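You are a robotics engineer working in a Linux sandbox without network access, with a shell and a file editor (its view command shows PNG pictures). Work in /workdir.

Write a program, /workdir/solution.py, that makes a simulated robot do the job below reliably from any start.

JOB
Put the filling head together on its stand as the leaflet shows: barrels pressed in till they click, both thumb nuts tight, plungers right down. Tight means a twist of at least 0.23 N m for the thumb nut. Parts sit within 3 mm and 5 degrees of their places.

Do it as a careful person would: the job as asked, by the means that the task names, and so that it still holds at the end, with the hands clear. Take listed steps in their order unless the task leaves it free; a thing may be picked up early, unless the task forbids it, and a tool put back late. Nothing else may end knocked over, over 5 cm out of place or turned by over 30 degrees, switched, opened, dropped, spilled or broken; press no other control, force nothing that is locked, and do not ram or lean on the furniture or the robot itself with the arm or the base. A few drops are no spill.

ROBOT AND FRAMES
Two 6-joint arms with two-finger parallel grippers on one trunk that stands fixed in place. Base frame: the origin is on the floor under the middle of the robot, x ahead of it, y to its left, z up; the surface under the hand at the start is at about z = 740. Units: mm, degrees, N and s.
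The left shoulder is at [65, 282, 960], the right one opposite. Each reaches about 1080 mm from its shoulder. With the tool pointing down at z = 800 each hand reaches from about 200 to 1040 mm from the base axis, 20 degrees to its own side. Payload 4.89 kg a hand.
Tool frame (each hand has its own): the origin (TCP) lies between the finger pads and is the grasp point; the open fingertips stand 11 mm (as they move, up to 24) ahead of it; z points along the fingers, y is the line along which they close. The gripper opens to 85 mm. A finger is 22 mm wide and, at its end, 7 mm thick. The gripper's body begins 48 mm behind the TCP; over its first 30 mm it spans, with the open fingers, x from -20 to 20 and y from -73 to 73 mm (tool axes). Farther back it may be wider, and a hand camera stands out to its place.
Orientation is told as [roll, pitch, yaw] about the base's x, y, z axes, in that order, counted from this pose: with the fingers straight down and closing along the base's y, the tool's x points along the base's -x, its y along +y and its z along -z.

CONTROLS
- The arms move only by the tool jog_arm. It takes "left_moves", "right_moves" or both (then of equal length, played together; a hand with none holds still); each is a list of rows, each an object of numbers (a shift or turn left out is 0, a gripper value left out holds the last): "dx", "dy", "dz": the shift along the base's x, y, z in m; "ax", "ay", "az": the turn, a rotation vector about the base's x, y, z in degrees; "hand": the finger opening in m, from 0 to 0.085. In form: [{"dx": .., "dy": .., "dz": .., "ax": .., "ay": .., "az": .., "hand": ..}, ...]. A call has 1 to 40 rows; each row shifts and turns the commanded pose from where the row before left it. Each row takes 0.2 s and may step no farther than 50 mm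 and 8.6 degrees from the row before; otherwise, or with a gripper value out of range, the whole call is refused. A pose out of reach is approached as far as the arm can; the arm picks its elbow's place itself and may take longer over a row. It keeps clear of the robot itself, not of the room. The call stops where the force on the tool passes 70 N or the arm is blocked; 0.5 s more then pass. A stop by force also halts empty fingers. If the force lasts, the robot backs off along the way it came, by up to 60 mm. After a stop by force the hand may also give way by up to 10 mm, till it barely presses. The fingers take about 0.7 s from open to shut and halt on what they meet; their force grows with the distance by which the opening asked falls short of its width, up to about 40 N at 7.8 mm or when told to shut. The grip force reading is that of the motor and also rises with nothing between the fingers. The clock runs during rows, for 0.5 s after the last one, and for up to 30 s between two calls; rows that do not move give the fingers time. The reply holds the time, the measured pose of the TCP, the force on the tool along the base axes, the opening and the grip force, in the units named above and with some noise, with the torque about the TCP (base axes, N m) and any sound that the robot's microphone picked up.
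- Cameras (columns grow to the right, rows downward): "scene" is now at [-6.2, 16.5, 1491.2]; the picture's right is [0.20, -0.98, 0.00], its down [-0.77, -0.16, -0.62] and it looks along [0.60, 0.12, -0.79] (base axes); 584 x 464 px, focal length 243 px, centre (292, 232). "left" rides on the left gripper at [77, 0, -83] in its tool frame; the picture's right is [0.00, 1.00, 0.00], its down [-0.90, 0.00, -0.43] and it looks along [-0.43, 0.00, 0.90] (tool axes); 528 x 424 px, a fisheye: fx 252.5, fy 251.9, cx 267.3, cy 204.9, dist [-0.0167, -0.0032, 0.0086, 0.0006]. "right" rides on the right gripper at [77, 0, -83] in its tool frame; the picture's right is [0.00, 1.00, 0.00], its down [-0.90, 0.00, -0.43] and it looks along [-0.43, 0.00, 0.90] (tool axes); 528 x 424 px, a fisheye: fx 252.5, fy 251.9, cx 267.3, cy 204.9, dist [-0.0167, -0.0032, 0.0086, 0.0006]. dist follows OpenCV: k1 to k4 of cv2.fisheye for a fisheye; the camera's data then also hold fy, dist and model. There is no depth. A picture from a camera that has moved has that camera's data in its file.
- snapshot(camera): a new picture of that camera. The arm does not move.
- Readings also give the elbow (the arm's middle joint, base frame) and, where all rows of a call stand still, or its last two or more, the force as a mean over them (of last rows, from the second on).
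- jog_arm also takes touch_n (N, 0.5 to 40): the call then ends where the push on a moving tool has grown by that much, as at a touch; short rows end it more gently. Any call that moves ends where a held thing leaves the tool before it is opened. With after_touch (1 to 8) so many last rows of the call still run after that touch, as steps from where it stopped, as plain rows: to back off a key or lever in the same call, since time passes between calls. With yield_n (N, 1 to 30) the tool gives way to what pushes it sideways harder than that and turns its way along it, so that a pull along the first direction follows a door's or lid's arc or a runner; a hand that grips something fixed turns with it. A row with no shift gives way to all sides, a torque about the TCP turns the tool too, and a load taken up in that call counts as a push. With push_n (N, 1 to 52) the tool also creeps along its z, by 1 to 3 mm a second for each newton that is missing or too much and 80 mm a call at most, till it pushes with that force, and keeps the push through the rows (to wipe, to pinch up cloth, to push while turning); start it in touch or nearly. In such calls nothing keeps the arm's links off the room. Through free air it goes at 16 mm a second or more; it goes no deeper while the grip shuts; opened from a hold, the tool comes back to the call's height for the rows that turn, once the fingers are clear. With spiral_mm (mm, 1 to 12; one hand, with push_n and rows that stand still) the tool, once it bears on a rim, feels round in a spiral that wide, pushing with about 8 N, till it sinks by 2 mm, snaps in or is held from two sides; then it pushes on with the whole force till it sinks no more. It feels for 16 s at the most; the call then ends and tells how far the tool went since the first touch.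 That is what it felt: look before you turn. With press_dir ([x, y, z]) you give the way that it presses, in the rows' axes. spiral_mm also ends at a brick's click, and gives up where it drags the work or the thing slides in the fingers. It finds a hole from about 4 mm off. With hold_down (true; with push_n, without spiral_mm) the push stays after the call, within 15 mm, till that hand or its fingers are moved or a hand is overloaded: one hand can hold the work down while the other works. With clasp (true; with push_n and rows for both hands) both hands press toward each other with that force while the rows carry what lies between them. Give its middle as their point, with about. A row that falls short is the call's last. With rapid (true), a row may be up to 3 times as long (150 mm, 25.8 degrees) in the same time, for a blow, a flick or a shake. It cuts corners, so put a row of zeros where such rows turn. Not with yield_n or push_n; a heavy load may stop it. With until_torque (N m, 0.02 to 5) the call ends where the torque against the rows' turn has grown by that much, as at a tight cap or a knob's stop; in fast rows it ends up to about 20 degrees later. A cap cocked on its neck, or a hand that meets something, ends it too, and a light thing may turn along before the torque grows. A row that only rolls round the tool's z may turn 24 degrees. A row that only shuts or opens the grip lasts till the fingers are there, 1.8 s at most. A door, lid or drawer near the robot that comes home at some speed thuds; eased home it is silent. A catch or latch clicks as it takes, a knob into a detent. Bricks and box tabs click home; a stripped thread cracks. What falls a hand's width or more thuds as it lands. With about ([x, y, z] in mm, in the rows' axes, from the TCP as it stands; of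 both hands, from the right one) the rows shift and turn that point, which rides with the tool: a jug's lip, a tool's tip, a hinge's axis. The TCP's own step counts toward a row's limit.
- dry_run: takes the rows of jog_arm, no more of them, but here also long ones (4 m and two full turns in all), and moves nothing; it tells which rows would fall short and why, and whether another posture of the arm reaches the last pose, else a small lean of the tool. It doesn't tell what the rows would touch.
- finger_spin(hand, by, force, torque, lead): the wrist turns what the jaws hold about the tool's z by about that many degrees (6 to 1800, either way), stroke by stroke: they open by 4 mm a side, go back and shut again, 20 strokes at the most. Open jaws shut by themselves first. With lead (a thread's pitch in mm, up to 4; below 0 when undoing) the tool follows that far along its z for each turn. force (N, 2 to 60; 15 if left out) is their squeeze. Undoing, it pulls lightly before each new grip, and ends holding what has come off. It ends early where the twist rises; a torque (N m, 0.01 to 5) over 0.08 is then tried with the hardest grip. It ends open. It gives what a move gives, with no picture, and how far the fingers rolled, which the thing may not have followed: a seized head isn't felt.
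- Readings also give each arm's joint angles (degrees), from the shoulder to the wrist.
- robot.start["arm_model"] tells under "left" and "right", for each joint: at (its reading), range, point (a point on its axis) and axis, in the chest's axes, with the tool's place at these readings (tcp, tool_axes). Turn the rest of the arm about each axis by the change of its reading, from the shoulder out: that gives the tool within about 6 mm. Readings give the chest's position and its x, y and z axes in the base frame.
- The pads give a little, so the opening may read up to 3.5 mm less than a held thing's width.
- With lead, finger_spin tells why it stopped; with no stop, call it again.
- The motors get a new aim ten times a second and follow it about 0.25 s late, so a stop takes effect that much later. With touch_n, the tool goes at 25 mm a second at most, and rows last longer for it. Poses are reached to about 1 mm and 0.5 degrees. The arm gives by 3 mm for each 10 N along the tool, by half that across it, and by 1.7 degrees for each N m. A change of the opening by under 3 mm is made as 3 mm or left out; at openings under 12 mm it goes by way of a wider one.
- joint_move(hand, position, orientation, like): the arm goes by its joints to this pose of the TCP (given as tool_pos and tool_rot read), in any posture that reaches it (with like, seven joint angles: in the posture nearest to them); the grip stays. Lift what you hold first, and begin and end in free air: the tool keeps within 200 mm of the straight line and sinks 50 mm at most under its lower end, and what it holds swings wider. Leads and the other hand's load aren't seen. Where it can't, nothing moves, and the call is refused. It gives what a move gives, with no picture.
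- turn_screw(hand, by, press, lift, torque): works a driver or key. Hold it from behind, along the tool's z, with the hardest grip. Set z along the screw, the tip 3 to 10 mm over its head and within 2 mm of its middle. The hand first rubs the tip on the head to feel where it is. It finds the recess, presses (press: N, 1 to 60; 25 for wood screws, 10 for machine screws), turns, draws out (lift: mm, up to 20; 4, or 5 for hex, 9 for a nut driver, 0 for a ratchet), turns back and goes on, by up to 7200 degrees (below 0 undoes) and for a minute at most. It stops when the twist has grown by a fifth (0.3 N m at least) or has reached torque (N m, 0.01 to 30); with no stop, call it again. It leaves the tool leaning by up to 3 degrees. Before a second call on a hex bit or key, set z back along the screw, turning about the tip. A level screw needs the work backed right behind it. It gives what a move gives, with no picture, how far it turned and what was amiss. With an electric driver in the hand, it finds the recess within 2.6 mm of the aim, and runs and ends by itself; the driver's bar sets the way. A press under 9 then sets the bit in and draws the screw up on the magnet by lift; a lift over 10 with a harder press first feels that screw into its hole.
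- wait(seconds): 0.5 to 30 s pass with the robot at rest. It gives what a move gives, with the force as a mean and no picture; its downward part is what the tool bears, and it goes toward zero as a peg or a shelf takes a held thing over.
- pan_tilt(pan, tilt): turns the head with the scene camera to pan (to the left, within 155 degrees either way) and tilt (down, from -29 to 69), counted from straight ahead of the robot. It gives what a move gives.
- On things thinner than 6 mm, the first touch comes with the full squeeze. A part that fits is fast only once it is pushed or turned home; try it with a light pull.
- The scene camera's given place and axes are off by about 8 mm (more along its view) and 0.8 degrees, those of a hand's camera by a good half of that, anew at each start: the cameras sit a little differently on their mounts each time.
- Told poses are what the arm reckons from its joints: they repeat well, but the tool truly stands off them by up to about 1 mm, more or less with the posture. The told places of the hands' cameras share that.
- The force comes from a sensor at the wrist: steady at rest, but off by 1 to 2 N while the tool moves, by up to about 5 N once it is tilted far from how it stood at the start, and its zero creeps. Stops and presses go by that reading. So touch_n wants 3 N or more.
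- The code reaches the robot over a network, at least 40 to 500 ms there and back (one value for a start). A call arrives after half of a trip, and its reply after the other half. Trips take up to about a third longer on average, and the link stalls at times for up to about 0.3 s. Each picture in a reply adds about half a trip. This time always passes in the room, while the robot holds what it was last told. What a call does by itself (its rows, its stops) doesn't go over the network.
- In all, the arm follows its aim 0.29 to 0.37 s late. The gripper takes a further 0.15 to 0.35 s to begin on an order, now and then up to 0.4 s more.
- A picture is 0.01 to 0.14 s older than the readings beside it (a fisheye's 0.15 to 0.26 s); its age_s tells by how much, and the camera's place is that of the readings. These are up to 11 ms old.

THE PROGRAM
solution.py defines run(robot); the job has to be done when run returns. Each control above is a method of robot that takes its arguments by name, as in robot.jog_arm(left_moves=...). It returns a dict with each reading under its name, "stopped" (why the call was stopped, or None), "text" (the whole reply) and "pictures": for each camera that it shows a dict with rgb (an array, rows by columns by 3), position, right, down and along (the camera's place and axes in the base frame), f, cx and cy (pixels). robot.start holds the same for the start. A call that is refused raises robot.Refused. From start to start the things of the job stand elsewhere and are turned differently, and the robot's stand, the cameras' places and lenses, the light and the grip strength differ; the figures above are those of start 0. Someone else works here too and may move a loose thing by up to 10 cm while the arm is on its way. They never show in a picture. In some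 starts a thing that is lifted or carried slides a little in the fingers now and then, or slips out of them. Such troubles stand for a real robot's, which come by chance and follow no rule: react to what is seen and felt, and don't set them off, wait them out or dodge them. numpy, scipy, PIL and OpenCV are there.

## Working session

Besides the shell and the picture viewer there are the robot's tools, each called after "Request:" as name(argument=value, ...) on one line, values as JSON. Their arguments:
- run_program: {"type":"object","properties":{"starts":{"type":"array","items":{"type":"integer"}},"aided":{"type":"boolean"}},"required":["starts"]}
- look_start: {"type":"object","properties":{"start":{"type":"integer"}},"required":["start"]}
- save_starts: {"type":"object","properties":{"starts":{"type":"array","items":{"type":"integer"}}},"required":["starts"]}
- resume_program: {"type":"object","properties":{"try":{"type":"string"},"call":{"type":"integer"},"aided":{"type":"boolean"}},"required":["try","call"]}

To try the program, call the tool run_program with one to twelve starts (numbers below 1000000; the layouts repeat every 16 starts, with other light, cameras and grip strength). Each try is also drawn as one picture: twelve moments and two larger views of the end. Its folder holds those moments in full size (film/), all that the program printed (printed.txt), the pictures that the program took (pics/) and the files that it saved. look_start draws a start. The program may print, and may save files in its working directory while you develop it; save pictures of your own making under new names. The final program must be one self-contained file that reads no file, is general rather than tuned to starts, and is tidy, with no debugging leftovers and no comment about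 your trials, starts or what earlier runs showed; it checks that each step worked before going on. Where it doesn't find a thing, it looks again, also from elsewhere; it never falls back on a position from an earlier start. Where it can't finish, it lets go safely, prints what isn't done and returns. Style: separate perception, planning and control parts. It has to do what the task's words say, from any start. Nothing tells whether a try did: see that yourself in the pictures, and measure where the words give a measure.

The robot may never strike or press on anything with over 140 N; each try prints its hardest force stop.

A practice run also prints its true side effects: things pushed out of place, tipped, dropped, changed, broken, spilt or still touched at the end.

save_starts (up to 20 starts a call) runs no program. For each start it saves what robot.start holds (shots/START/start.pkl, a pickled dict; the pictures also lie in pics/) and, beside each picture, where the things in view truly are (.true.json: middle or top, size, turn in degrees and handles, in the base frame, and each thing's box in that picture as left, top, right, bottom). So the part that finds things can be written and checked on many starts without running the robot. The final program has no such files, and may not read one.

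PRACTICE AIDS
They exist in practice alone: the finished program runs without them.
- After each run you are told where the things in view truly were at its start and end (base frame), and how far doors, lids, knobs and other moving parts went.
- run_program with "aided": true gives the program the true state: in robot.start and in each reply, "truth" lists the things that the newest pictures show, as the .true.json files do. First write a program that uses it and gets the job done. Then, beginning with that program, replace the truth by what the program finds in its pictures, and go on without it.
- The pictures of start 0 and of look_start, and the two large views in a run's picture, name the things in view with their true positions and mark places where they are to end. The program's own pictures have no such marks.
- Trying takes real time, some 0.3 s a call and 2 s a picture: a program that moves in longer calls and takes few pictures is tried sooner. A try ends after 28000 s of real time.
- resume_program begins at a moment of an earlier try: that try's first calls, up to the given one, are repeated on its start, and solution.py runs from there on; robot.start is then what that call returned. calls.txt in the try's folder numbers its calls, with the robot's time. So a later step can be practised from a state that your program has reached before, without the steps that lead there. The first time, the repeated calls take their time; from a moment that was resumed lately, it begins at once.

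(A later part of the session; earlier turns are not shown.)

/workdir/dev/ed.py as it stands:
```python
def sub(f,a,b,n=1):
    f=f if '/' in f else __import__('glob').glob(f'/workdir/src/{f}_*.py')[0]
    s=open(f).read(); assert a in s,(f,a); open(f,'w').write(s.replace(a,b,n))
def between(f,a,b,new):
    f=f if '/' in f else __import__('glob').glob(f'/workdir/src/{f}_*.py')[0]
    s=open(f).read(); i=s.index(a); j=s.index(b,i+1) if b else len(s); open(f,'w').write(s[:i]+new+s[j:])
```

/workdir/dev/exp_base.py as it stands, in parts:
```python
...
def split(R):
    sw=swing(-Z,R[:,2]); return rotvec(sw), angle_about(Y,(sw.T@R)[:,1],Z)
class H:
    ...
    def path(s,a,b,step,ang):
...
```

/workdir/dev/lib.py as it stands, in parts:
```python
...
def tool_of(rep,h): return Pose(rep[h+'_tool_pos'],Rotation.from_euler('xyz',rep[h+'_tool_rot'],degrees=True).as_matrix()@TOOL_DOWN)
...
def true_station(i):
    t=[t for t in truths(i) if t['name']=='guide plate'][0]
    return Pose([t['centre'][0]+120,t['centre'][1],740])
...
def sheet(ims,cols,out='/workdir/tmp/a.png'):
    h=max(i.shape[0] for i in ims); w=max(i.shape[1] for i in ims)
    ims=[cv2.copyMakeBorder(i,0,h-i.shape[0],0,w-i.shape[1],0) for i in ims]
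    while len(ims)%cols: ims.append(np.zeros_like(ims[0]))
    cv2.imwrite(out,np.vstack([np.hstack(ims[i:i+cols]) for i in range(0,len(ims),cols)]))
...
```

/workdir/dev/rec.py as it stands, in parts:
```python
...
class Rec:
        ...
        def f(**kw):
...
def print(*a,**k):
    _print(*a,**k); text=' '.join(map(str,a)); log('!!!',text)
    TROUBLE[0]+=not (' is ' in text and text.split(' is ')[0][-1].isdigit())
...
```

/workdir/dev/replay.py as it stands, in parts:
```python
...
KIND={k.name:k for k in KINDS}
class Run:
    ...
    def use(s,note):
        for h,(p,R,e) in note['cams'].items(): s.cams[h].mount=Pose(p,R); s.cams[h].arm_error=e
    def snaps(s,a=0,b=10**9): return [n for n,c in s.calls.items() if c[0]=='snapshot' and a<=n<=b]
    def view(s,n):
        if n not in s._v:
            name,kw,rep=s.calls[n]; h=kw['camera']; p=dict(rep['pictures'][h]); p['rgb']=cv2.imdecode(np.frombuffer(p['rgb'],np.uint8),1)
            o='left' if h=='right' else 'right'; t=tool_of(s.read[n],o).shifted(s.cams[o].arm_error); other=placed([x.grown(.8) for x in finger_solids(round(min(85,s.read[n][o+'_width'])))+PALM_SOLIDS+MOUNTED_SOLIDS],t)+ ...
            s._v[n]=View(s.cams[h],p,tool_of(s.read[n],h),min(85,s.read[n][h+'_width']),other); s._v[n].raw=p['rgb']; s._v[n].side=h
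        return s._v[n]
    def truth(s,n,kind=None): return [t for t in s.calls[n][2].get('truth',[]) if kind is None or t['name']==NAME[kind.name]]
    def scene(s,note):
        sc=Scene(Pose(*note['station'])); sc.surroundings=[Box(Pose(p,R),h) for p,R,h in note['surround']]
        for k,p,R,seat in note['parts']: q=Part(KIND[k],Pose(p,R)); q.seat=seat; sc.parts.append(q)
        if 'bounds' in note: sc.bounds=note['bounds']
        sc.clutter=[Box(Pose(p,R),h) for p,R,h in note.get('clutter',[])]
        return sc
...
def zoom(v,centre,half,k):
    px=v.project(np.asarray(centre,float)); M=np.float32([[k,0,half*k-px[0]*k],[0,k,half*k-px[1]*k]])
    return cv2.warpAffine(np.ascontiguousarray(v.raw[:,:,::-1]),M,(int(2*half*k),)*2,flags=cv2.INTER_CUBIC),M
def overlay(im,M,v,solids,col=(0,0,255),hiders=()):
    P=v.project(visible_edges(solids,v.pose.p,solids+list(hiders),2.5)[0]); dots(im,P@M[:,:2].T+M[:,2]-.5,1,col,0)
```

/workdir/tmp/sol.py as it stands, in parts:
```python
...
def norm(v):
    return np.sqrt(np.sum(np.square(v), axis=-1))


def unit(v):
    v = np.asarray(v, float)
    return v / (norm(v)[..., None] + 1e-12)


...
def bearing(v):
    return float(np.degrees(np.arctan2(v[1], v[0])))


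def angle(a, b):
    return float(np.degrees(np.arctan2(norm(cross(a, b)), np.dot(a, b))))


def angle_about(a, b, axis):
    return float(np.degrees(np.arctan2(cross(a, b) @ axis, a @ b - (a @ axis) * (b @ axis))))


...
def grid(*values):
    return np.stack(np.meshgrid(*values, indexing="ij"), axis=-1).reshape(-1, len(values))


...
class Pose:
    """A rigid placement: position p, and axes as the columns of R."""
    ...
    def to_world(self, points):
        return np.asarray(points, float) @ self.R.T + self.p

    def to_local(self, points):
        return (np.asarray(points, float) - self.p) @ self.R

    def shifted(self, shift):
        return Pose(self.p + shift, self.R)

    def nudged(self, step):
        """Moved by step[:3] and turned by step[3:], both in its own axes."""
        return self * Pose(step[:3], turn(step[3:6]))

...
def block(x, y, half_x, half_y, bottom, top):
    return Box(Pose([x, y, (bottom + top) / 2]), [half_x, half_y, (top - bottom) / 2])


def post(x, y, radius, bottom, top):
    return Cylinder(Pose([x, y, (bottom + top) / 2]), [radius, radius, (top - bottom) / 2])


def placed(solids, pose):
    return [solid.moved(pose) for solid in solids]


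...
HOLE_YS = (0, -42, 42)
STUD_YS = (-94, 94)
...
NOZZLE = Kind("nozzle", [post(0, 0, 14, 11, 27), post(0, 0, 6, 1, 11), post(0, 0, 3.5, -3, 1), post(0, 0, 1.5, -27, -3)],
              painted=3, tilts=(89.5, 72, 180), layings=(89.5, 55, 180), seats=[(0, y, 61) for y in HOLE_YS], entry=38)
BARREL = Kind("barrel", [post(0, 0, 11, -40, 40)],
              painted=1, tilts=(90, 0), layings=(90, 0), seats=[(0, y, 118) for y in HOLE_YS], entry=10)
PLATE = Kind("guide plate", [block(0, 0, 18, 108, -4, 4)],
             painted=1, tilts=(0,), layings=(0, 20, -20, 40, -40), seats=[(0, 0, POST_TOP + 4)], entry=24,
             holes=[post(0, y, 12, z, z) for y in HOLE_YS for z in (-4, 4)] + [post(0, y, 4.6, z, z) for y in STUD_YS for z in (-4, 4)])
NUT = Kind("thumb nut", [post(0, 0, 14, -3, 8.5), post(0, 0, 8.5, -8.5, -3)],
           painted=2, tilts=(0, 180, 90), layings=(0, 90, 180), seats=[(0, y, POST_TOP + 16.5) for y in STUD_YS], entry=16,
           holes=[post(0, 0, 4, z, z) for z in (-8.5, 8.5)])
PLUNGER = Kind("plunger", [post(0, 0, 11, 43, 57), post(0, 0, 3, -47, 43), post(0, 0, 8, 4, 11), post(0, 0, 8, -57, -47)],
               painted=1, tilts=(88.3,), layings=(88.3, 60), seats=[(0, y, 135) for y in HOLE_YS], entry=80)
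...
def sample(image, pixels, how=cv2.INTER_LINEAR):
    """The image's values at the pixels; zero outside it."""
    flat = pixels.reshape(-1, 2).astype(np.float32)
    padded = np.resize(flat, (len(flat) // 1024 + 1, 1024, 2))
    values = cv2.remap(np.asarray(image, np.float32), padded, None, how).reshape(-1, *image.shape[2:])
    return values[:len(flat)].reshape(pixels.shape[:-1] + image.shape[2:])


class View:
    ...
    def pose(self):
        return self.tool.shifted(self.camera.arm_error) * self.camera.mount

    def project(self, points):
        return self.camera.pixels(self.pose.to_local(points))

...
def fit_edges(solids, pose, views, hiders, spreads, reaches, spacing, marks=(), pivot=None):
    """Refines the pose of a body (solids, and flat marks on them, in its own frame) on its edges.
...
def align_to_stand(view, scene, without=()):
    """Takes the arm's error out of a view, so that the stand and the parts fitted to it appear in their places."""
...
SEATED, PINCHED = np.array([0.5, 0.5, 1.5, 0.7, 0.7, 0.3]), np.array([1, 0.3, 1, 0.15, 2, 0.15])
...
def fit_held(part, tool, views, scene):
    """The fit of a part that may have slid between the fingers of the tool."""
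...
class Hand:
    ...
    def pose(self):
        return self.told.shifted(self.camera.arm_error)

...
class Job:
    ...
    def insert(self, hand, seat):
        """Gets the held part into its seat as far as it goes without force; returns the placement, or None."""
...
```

```bash
cd /workdir && cat > dev/t_held.py <<'E'
"""python3 dev/t_held.py kindprefix runs...: replays fit_held; errors in the station frame, at the tip"""
from replay import *
rows=[]
for name in sys.argv[2:]:
    r=Run(name); st=true_station(int(name.split('start')[1]))
    for n,what,note in r.notes:
        if what!='fit_held': continue
        sc=r.scene(note); part=sc.parts[note['which'][0]]; k=part.kind
        if not k.name.startswith(sys.argv[1]): continue
        r.use(note); sn=r.snaps(0,n)[-2:]; V=[r.view(x) for x in sn]
        if V[0].side==V[1].side: continue
        tool=tool_of(r.read[n],V[0].side).shifted(r.cams[V[0].side].arm_error)
        V=[align_to_stand(v,sc,[part]) for v in V]; f=fit_held(part,tool,V,sc)
        T=r.truth(sn[0],k)+r.truth(sn[1],k)
        if not T: continue
        t=min(T,key=lambda t:norm(f.pose.p-t['centre'])); c=np.array(t['centre'])-st.p+sc.station.p
        if norm(c-f.pose.p)>8: continue
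        e0,e=(part.pose.p-c)@tool.R,(f.pose.p-c)@tool.R; a=angle(f.pose.axis,Z); a0=angle(part.pose.axis,Z); b=t['tilt']
        if k.reversible: a,a0,b=(min(x,180-x) for x in(a,a0,b))
        pitch=angle_about(part.pose.axis,f.pose.axis,tool.R[:,1])
        rows.append(np.r_[e0,e,a0,a,b,pitch]); 
        if os.environ.get('V'): print(name,n,V[0].side[0],f'lean{angle(tool.axis,-Z):.0f}',e0.round(1),e.round(1),f'tilt {a0:.1f} {a:.1f} {b} pitch{pitch:.1f} m{f.match:.2f} s{f.share:.2f}')
R=np.array(rows); print(len(R),'mean',R.mean(0)); print('   rms ',np.sqrt((R**2).mean(0)))
E
export OMP_NUM_THREADS=1; RUNS=$(ls runs | grep "01[24]_"); (V=1 python3 dev/t_held.py thumb $RUNS > tmp/h1.txt 2>&1 & V=1 python3 dev/t_held.py plunger $RUNS > tmp/h2.txt 2>&1; wait); cat tmp/h1.txt tmp/h2.txt
```

```text
012_start19 241 r lean0 [-1.   0.5  0. ] [-0.4  0.3 -0.9] tilt 0.1 2.2 0 pitch2.3 m0.74 s0.57
012_start19 247 r lean2 [-0.3  0.6 -1. ] [-0.3  0.2 -0.7] tilt 0.3 0.4 2 pitch0.0 m0.77 s0.55
012_start19 282 r lean0 [-0.6 -1.   1.1] [-0.1 -0.7  0.1] tilt 0.4 3.3 0 pitch3.0 m0.76 s0.52
012_start19 285 r lean4 [-0.1  0.1 -0.1] [-0.6  0.6 -0.2] tilt 0.2 1.4 3 pitch-1.2 m0.76 s0.58
012_start20 183 r lean0 [-0.7  0.   0.2] [0.3 0.4 0. ] tilt 0.1 2.3 0 pitch2.2 m0.77 s0.56
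012_start20 208 r lean0 [ 0.1  0.1 -0.4] [ 0.5  0.5 -0.6] tilt 0.3 2.6 1 pitch2.3 m0.78 s0.50
012_start20 214 r lean2 [0.1 1.  0.2] [-0.2  1.   0.4] tilt 0.2 0.2 2 pitch0.1 m0.78 s0.50
012_start24 181 r lean0 [-0.1 -0.6  0.2] [ 0.5 -0.7 -0.1] tilt 0.3 2.6 1 pitch2.9 m0.75 s0.48
012_start24 200 r lean0 [-0.3 -0.3  0.5] [-0.5 -0.1 -0.2] tilt 0.4 0.7 1 pitch-0.4 m0.74 s0.47
014_start32 161 r lean0 [ 0.4 -0.1  0.6] [ 0.6 -0.1  0.4] tilt 0.2 2.0 0 pitch2.2 m0.76 s0.45
014_start32 179 l lean0 [ 0.1  0.2 -0.2] [ 0.1  0.5 -0.4] tilt 0.1 0.5 0 pitch0.4 m0.78 s0.54
014_start33 177 r lean0 [-0.9  0.1 -0.4] [ 0.1  0.3 -0.5] tilt 0.4 2.5 1 pitch2.7 m0.77 s0.47
014_start33 195 r lean0 [-1.  -0.1 -0.1] [-0.3 -0.2 -0.5] tilt 0.3 1.6 1 pitch1.3 m0.75 s0.41
014_start34 179 r lean0 [-0.5 -0.   0. ] [ 0.5  0.1 -0.7] tilt 0.3 2.5 1 pitch2.6 m0.75 s0.54
014_start34 186 r lean3 [ 0.5  0.4 -0.4] [ 0.6  0.6 -0.8] tilt 0.4 1.9 1 pitch2.0 m0.72 s0.56
014_start34 213 r lean0 [-0.3 -0.1  0.2] [ 0.7  0.2 -0.4] tilt 0.0 0.9 0 pitch0.9 m0.78 s0.51
014_start37 215 r lean0 [-1.  -0.4 -0.5] [-0.3 -0.5 -0.9] tilt 0.2 1.3 0 pitch1.5 m0.77 s0.57
014_start37 233 r lean0 [-0.8  0.   0.7] [0.3 0.4 0. ] tilt 0.2 2.1 0 pitch2.1 m0.78 s0.46
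014_start38 156 r lean0 [-0.3  0.6 -0.1] [ 0.2  0.6 -0.7] tilt 0.3 2.3 1 pitch2.2 m0.78 s0.54
014_start38 174 r lean0 [-0.1 -0.3 -0.2] [-0.   0.  -0.2] tilt 0.1 1.1 0 pitch1.1 m0.79 s0.55
20 mean [-0.33  0.03  0.01  0.09  0.17 -0.34  0.25  1.72  0.75  1.51]
   rms  [0.56 0.45 0.47 0.41 0.47 0.52 0.27 1.92 1.12 1.91]
012_start19 302 r lean0 [0.  0.1 0. ] [-1.5  0.2 -0.6] tilt 0.2 0.3 0 pitch-0.3 m0.81 s0.59
012_start19 317 r lean0 [-0.2  0.6 -0.5] [-1.1 -0.1 -0.8] tilt 0.3 1.0 1 pitch-0.7 m0.81 s0.58
012_start19 335 r lean0 [-0.7  0.1 -0.2] [-1.8 -0.  -1.1] tilt 0.3 1.1 1 pitch-1.2 m0.83 s0.57
012_start20 230 r lean0 [-0.2  0.1 -0.1] [-1.   0.4 -0.7] tilt 0.0 0.0 0 pitch0.0 m0.82 s0.60
012_start20 246 r lean0 [ 0.1 -0.6 -0.6] [-0.5 -0.2 -1.1] tilt 0.2 0.4 0 pitch-0.5 m0.83 s0.57
012_start20 263 r lean0 [ 0.6  0.1 -0.4] [-0.2  0.1 -0.7] tilt 0.1 1.3 1 pitch-1.1 m0.85 s0.59
012_start24 218 r lean0 [ 1.5  0.3 -0.8] [ 0.2 -0.3 -0.9] tilt 0.4 0.9 0 pitch-0.5 m0.79 s0.55
012_start24 236 r lean0 [-0.7  0.1 -1.7] [-1.  -0.3 -1.6] tilt 0.0 0.2 1 pitch-0.0 m0.82 s0.62
012_start24 254 r lean0 [-0.6  0.8 -2.6] [-0.6  0.4 -2.1] tilt 0.2 0.6 1 pitch0.3 m0.82 s0.55
014_start32 197 r lean0 [-0.5  0.9  0.4] [-1.   0.8 -0.1] tilt 0.1 0.2 1 pitch-0.0 m0.82 s0.61
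014_start32 212 r lean0 [0.2 1.3 0.4] [-0.6  0.6  0.2] tilt 0.1 1.2 1 pitch-1.0 m0.84 s0.56
014_start32 230 r lean0 [ 0.3  1.4 -0.7] [-1.1  1.4 -1.6] tilt 0.1 0.9 1 pitch-1.0 m0.85 s0.54
014_start32 236 r lean1 [-1.6  0.4 -0.8] [-0.7 -0.2 -1. ] tilt 0.2 1.0 2 pitch0.8 m0.85 s0.55
014_start33 212 r lean0 [ 0.  -0.3 -0.8] [-0.5 -0.1 -1.2] tilt 0.1 0.3 0 pitch0.2 m0.81 s0.58
014_start33 227 r lean0 [ 1.1 -0.5 -0.5] [ 0.1 -0.1 -0.9] tilt 0.2 1.0 0 pitch-1.1 m0.81 s0.53
014_start33 245 r lean0 [-0.1  0.1  0.4] [-0.3  0.2 -0.2] tilt 0.2 1.4 0 pitch-1.2 m0.83 s0.53
014_start34 230 r lean0 [ 0.2  0.2 -0.2] [ 0.4 -0.5 -0.5] tilt 0.1 0.5 1 pitch0.5 m0.83 s0.56
014_start34 245 r lean0 [0.5 0.  0.6] [-0.1  0.1  0.5] tilt 0.2 0.9 0 pitch-0.9 m0.82 s0.57
014_start34 263 r lean0 [ 1.   0.1 -0.2] [0.4 0.3 0. ] tilt 0.2 0.7 0 pitch-0.9 m0.82 s0.56
014_start37 251 r lean0 [-0.1 -0.  -0.4] [-0.2  0.5 -1.3] tilt 0.4 0.7 1 pitch0.4 m0.81 s0.60
014_start37 267 r lean0 [-0.3  0.1  0.2] [-0.9  0.4 -0.4] tilt 0.3 1.3 0 pitch-1.0 m0.83 s0.56
014_start37 285 r lean0 [ 0.1  0.2 -0.1] [-0.2 -0.1 -0.7] tilt 0.2 1.3 1 pitch-1.0 m0.83 s0.59
014_start38 191 r lean0 [ 0.2 -0.7 -0.3] [-0.6 -0.1 -0.7] tilt 0.3 0.4 1 pitch0.0 m0.80 s0.59
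014_start38 206 r lean0 [ 0.1  0.4 -0.4] [-1.2  0.1 -0.7] tilt 0.3 0.7 0 pitch-0.8 m0.81 s0.52
014_start38 212 r lean1 [-0.  -0.4 -0.1] [-0.1 -0.1 -0.5] tilt 0.3 0.8 1 pitch0.6 m0.81 s0.54
014_start38 230 r lean0 [ 0.9 -0.1 -0.2] [-0.4 -0.  -0.3] tilt 0.3 1.3 0 pitch-1.2 m0.84 s0.57
014_start39 227 r lean0 [0.9 0.6 0.5] [ 0.3  0.1 -0.7] tilt 0.3 0.9 0 pitch-1.2 m0.83 s0.53
27 mean [ 0.09  0.2  -0.33 -0.52  0.13 -0.72  0.21  0.78  0.56 -0.48]
   rms  [0.65 0.53 0.73 0.77 0.41 0.91 0.24 0.87 0.79 0.8 ]
```

```bash
cd /workdir && cat > tmp/q7.py <<'E'
import sys; sys.path.insert(0,'dev')
from replay import *
ims=[]
for name,N in (('014_start38',206),('014_start33',177)):
    r=Run(name); st=true_station(int(name.split('start')[1]))
    n,what,note=[x for x in r.notes if x[0]==N and x[1]=='fit_held'][0]
    sc=r.scene(note); part=sc.parts[note['which'][0]]; k=part.kind; r.use(note); sn=r.snaps(0,n)[-2:]; V=[r.view(x) for x in sn]
    before=[v.tool.p.copy() for v in V]; V=[align_to_stand(v,sc,[part]) for v in V]; print([(v.tool.p-b).round(2) for v,b in zip(V,before)])
    T=r.truth(sn[0],k)+r.truth(sn[1],k); t=min(T,key=lambda t:norm(part.pose.p-t['centre'])); pose=Pose(np.array(t['centre'])-st.p+sc.station.p,part.pose.R)
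    for v in V:
        im,M=zoom(v,pose.p-(10*Z if k is PLUNGER else 0),85 if k is PLUNGER else 56,4.6 if k is PLUNGER else 7); overlay(im,M,v,placed(k.solids+k.holes,pose)); ims.append(im)
sheet(ims,2)
E
OMP_NUM_THREADS=1 python3 tmp/q7.py
```

```text
[array([-0.22, -0.41,  0.52]), array([0.42, 0.22, 0.31])]
[array([-0.45, -0.31,  0.09]), array([ 0.13, -0.07,  0.27])]
```

View /workdir/tmp/a.png

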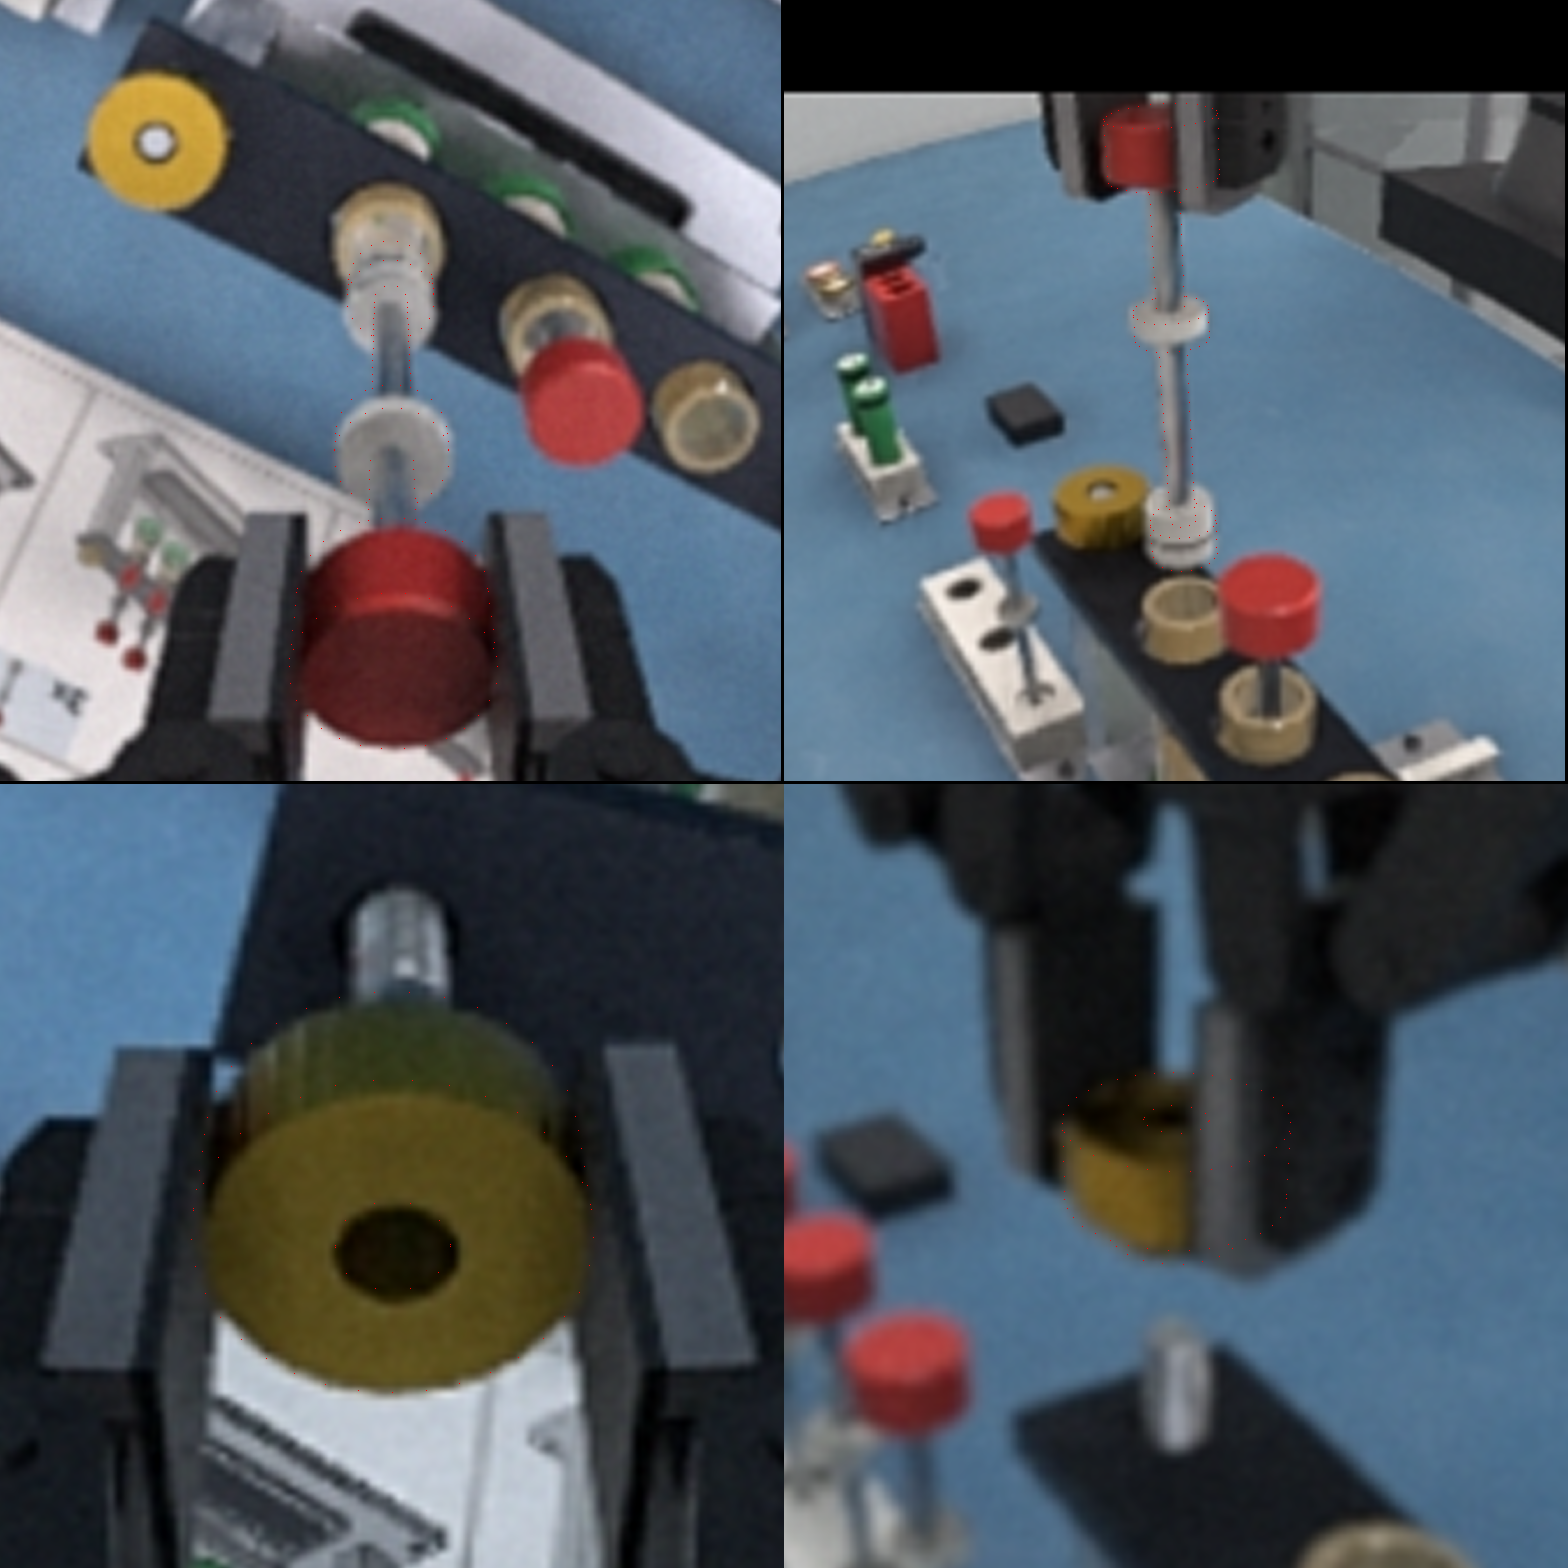

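```bash
cd /workdir && cat > tmp/q8.py <<'E'
import sys; sys.path.insert(0,'dev')
from replay import *
import matplotlib; matplotlib.use('Agg'); import matplotlib.pyplot as plt
E
python3 tmp/q8.py; cat > tmp/q8.py <<'E'
import sys; sys.path.insert(0,'dev')
from replay import *
acc={}
for name in [x for x in sorted(os.listdir('runs')) if x[:3] in('012','014')]:
    r=Run(name); st=true_station(int(name.split('start')[1]))
    for n,what,note in r.notes:
        if what!='fit_held': continue
        sc=r.scene(note); part=sc.parts[note['which'][0]]; k=part.kind
        if k not in(PLUNGER,NUT): continue
        r.use(note); sn=r.snaps(0,n)[-2:]; V=[align_to_stand(r.view(x),sc,[part]) for x in sn]
        T=r.truth(sn[0],k)+r.truth(sn[1],k); t=min(T,key=lambda t:norm(part.pose.p-t['centre'])); pose=Pose(np.array(t['centre'])-st.p+sc.station.p,part.pose.R)
        if norm(pose.p-part.pose.p)>5 or t['tilt']>1: continue
        zs=np.arange(-k.reach-5,k.reach+5,.25); rs=np.arange(1,16,.25)
        for j,v in enumerate(V):
            b=bearing(pose.to_local(v.pose.p))
            for arc,phis in (('near',np.arange(-60,61,10)),('far',np.arange(120,241,10))):
                g=grid(zs,rs,phis+b); ph=np.radians(g[:,2]); P=pose.to_world(np.column_stack([g[:,1]*np.cos(ph),g[:,1]*np.sin(ph),g[:,0]])); Tn=np.column_stack([-np.sin(ph),np.cos(ph),0*ph])@pose.R.T
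                px=v.project(P); nn=unit(v.project(P+.3*Tn)-px)@[[0,1],[-1,0]]
                c=np.sqrt(np.minimum(norm(sample(v.rgb,px+.5*nn,cv2.INTER_CUBIC)-sample(v.rgb,px-.5*nn,cv2.INTER_CUBIC)),50)).reshape(len(zs),len(rs),-1).mean(2)
                acc.setdefault((k.name,j,arc),[]).append(c)
pickle.dump({k:np.mean(v,0) for k,v in acc.items()},open('tmp/prof.pkl','wb'))
for k,radii in ((PLUNGER,(8,11)),(NUT,(14,4,8.5))):
    zs=np.arange(-k.reach-5,k.reach+5,.25)
    for rad in radii:
        for key in [x for x in acc if x[0]==k.name]:
            c=np.mean(acc[key],0)[:,int((rad-1)*4)]; pk=[(float(zs[i]),round(float(c[i]),1)) for i in range(3,len(c)-3) if c[i]==c[i-3:i+4].max() and c[i]>3.3]
            print(k.name,'r',rad,'own' if key[1]==0 else 'obs',key[2],pk)
E
OMP_NUM_THREADS=1 python3 tmp/q8.py
```

```text
Traceback (most recent call last):
  File "/workdir/tmp/q8.py", line 3, in <module>
    import matplotlib; matplotlib.use('Agg'); import matplotlib.pyplot as plt
    ^^^^^^^^^^^^^^^^^
ModuleNotFoundError: No module named 'matplotlib'
Traceback (most recent call last):
  File "/workdir/tmp/q8.py", line 11, in <module>
    T=r.truth(sn[0],k)+r.truth(sn[1],k); t=min(T,key=lambda t:norm(part.pose.p-t['centre'])); pose=Pose(np.array(t['centre'])-st.p+sc.station.p,part.pose.R)
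                                           ~~~^^^^^^^^^^^^^^^^^^^^^^^^^^^^^^^^^^^^^^^^^^^^^^
ValueError: min() iterable argument is empty
```

```bash
cd /workdir && sed -i 's/T=r.truth(sn\[0\],k)+r.truth(sn\[1\],k); t=min/T=r.truth(sn[0],k)+r.truth(sn[1],k)+[dict(centre=[0,0,0],tilt=9)]; t=min/' tmp/q8.py && OMP_NUM_THREADS=1 python3 tmp/q8.py
```

```text
plunger r 8 own near [(-53.5, 3.6), (-42.75, 4.7), (-26.5, 3.7), (6.75, 4.8), (11.0, 3.5), (39.25, 5.6)]
plunger r 8 own far [(-41.25, 4.2), (-25.25, 3.4), (12.5, 3.7), (16.5, 3.7), (60.0, 6.1)]
plunger r 8 obs near [(-55.0, 6.0), (-51.25, 4.3), (-47.75, 4.9), (-41.75, 3.9), (-36.75, 3.4), (-33.0, 3.3), (6.5, 5.3), (11.5, 3.6), (41.75, 4.6)]
plunger r 8 obs far [(-41.0, 4.5), (11.25, 3.4), (58.25, 4.1)]
plunger r 11 own near [(-44.75, 3.7), (-32.75, 4.5), (13.5, 3.6), (44.5, 5.7)]
plunger r 11 own far [(-50.25, 4.2), (6.25, 3.4), (12.0, 3.4), (56.75, 6.1)]
plunger r 11 obs near [(-57.25, 3.4), (-52.0, 5.2), (-48.75, 4.3), (-45.25, 4.4), (-38.75, 4.0), (9.0, 4.2), (43.75, 4.5)]
plunger r 11 obs far [(-50.25, 3.6), (-44.5, 4.2), (56.75, 3.9)]
thumb nut r 14 own near [(-2.25, 4.2), (9.75, 3.5)]
thumb nut r 14 own far [(8.0, 6.2)]
thumb nut r 14 obs near [(-4.25, 4.0), (9.5, 3.6)]
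thumb nut r 14 obs far []
thumb nut r 4 own near [(8.5, 5.2)]
thumb nut r 4 own far [(-1.25, 3.4), (9.25, 5.3)]
thumb nut r 4 obs near [(-11.25, 5.4), (9.0, 3.9), (12.5, 3.4)]
thumb nut r 4 obs far [(5.0, 3.5), (9.0, 3.8)]
thumb nut r 8.5 own near []
thumb nut r 8.5 own far [(3.25, 3.4)]
thumb nut r 8.5 obs near [(-8.5, 4.6)]
thumb nut r 8.5 obs far [(11.5, 3.4)]
```

```bash
cd /workdir && cat > tmp/q9.py <<'E'
import sys; sys.path.insert(0,'dev')
from replay import *
k=KIND[sys.argv[1]]; cases=[]
for name in [x for x in sorted(os.listdir('runs')) if x[:3] in('012','014')]:
    r=Run(name); st=true_station(int(name.split('start')[1]))
    for n,what,note in r.notes:
        if what!='fit_held': continue
        sc=r.scene(note); part=sc.parts[note['which'][0]]
        if k is not part.kind: continue
        r.use(note); sn=r.snaps(0,n)[-2:]; V=[align_to_stand(r.view(x),sc,[part]) for x in sn]
        T=r.truth(sn[0],k)+r.truth(sn[1],k)+[dict(centre=[0,0,0],tilt=9)]; t=min(T,key=lambda t:norm(part.pose.p-t['centre'])); pose=Pose(np.array(t['centre'])-st.p+sc.station.p,part.pose.R)
        if norm(pose.p-part.pose.p)>5 or min(t['tilt'],180-t['tilt'])>1: continue
        cases.append((V,pose,tool_of(r.read[n],V[0].side)))
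P={'plunger':dict(kr=11,k0=43,k1=57,rr=3,cr=8,c0=6.5,c1=9.5,pr=8,p0=-56,p1=-42),'thumb nut':dict(r=14,z0=-3,z1=8.5,br=8.5,b0=-8.5,hr=4)}[k.name]
def model(p):
    if k is PLUNGER: return [post(0,0,p['kr'],p['k0'],p['k1']),post(0,0,p['rr'],p['p1'],p['k0']),post(0,0,p['cr'],p['c0'],p['c1']),post(0,0,p['pr'],p['p0'],p['p1'])],[]
    return [post(0,0,p['r'],p['z0'],p['z1']),post(0,0,p['br'],p['b0'],p['z0'])],[post(0,0,p['hr'],p['z1'],p['z1'])]
def score(p,show=False):
    S,H=model(p); out=[]
    for V,pose,tool in cases:
        pv=tool.nudged([0,0,12,0,0,0]); q,s=fit_edges(S,pose,V,[],PINCHED if show else [.3,.3,.03,.02,.02,.02],(2,1.5),2.5,H,pv)
        out.append(np.r_[s,(q.p-pose.p)@tool.R,angle_about(pose.axis,q.axis,tool.R[:,1])])
    if show: print(np.mean(out,0),np.std(out,0))
    return np.mean(out,0)[0]
print(len(cases)); score(P,True); best=score(P)
for step in (1,.5,.5,.25):
    for key in P:
        for d in (step,-step):
            while True:
                Q={**P,key:P[key]+d}; s=score(Q)
                if s>best+.0005: P,best=Q,s
                else: break
    print(P,best,flush=True)
score(P,True)
E
export OMP_NUM_THREADS=1; (python3 tmp/q9.py plunger > tmp/h1.txt 2>&1 & python3 tmp/q9.py "thumb nut" > tmp/h2.txt 2>&1; wait); cat tmp/h1.txt tmp/h2.txt
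```

```text
26
[ 0.59 -0.18  0.01 -0.49 -0.2 ] [0.03 0.37 0.26 0.26 0.41]
{'kr': 10, 'k0': 42, 'k1': 57, 'rr': 3, 'cr': 8, 'c0': 6.5, 'c1': 11.5, 'pr': 8, 'p0': -55, 'p1': -41} 0.5877730601127108
{'kr': 10, 'k0': 42.5, 'k1': 57.5, 'rr': 3, 'cr': 8, 'c0': 6.5, 'c1': 11.5, 'pr': 8, 'p0': -55, 'p1': -41} 0.6023751029771766
{'kr': 10, 'k0': 43.0, 'k1': 57.5, 'rr': 3, 'cr': 8, 'c0': 6.5, 'c1': 11.5, 'pr': 8, 'p0': -55, 'p1': -41} 0.605024028728609
{'kr': 10.25, 'k0': 43.25, 'k1': 57.5, 'rr': 3, 'cr': 8, 'c0': 6.5, 'c1': 11.5, 'pr': 8.25, 'p0': -54.75, 'p1': -41} 0.6098122767154524
[ 0.65 -0.21  0.06  0.   -0.16] [0.03 0.41 0.28 0.35 0.21]
17
[ 0.5   0.18  0.09 -0.43  1.43] [0.05 0.36 0.27 0.33 0.94]
{'r': 14, 'z0': -2, 'z1': 8.5, 'br': 8.5, 'b0': -8.5, 'hr': 4} 0.4488387450702819
{'r': 13.5, 'z0': -3.5, 'z1': 9.0, 'br': 8.5, 'b0': -8.5, 'hr': 4} 0.5905794931660531
{'r': 13.5, 'z0': -3.5, 'z1': 9.0, 'br': 8.5, 'b0': -8.5, 'hr': 4} 0.5905794931660531
{'r': 13.5, 'z0': -3.5, 'z1': 9.0, 'br': 8.5, 'b0': -8.25, 'hr': 4.25} 0.6256946448653535
[ 0.66  0.04  0.25  0.01 -0.03] [0.04 0.36 0.34 0.33 0.34]
```

```bash
cd /workdir && PYTHONPATH=dev python3 - <<'E'
from ed import *
sub('tmp/q9.py',"P={'plunger'","P={'barrel':dict(r=11,h=40,hr=9),'nozzle':dict(r=14,z0=11,z1=27,sr=6,s0=1,cr=3.5,c0=-3,nr=1.5,n0=-27,hr=11.5),'guide plate':dict(x=18,y=108,z0=-4,z1=4,hr=12,sr=4.6),'plunger'")
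sub('tmp/q9.py',"def model(p):\n","""def model(p):
    if k is BARREL: return [post(0,0,p['r'],-p['h'],p['h'])],[post(0,0,p['hr'],z,z) for z in(-p['h'],p['h'])]
    if k is NOZZLE: return [post(0,0,p['r'],p['z0'],p['z1']),post(0,0,p['sr'],p['s0'],p['z0']),post(0,0,p['cr'],p['c0'],p['s0']),post(0,0,p['nr'],p['n0'],p['c0'])],[post(0,0,p['hr'],p['z1'],p['z1'])]
    if k is PLATE: return [block(0,0,p['x'],p['y'],p['z0'],p['z1'])],[post(0,y,r,z,z) for ys,r in((HOLE_YS,p['hr']),(STUD_YS,p['sr'])) for y in ys for z in (p['z0'],p['z1'])]
""")
sub('tmp/q9.py',"min(t['tilt'],180-t['tilt'])>1","min(t['tilt'],180-t['tilt'])>2")
E
export OMP_NUM_THREADS=1; (python3 tmp/q9.py nozzle > tmp/h1.txt 2>&1 & (python3 tmp/q9.py barrel;python3 tmp/q9.py "guide plate") > tmp/h2.txt 2>&1; wait); cat tmp/h1.txt tmp/h2.txt
```

```text
30
[ 0.56 -0.62 -0.11  0.33 -0.28] [0.06 0.43 0.27 0.52 0.66]
{'r': 14, 'z0': 11, 'z1': 27, 'sr': 6, 's0': 1, 'cr': 1.5, 'c0': -3, 'nr': 1.5, 'n0': -27, 'hr': 10.5} 0.5374392791854725
{'r': 13.5, 'z0': 11, 'z1': 27, 'sr': 6, 's0': 1, 'cr': 1.5, 'c0': -3, 'nr': 1.5, 'n0': -26.5, 'hr': 10.5} 0.5543302800947107
{'r': 13.5, 'z0': 11, 'z1': 27, 'sr': 6, 's0': 1, 'cr': 1.5, 'c0': -3, 'nr': 1.5, 'n0': -26.5, 'hr': 10.5} 0.5543302800947107
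{'r': 13.5, 'z0': 11.25, 'z1': 27, 'sr': 5.75, 's0': 1, 'cr': 1.5, 'c0': -3, 'nr': 1.5, 'n0': -26.5, 'hr': 10.75} 0.573588029761622
[ 0.61 -0.34 -0.12  0.14  0.1 ] [0.07 0.27 0.28 0.48 0.6 ]
27
[ 0.56 -0.49 -0.03  0.34 -0.35] [0.04 0.27 0.21 0.29 0.64]
{'r': 11, 'h': 40, 'hr': 8} 0.532825156694709
{'r': 11, 'h': 39.5, 'hr': 8.5} 0.5684034145526108
{'r': 11, 'h': 39.5, 'hr': 8.5} 0.5684034145526108
{'r': 11, 'h': 39.5, 'hr': 8.25} 0.5772969695236044
[ 0.64 -0.42 -0.03  0.2  -0.3 ] [0.06 0.28 0.22 0.33 0.56]
8
[0.54 0.03 0.33 0.27 0.15] [0.04 0.27 0.23 0.3  0.11]
{'x': 18, 'y': 108, 'z0': -3, 'z1': 3, 'hr': 12, 'sr': 4.6} 0.5371092707006522
{'x': 18, 'y': 108, 'z0': -3, 'z1': 3.5, 'hr': 11.5, 'sr': 4.6} 0.5596391154120157
{'x': 18, 'y': 108, 'z0': -3, 'z1': 3.0, 'hr': 11.5, 'sr': 4.6} 0.5856674061827521
{'x': 18, 'y': 108, 'z0': -3, 'z1': 3.0, 'hr': 11.5, 'sr': 4.35} 0.5874450068146714
[0.61 0.31 0.32 0.01 0.26] [0.03 0.36 0.26 0.29 0.15]
```

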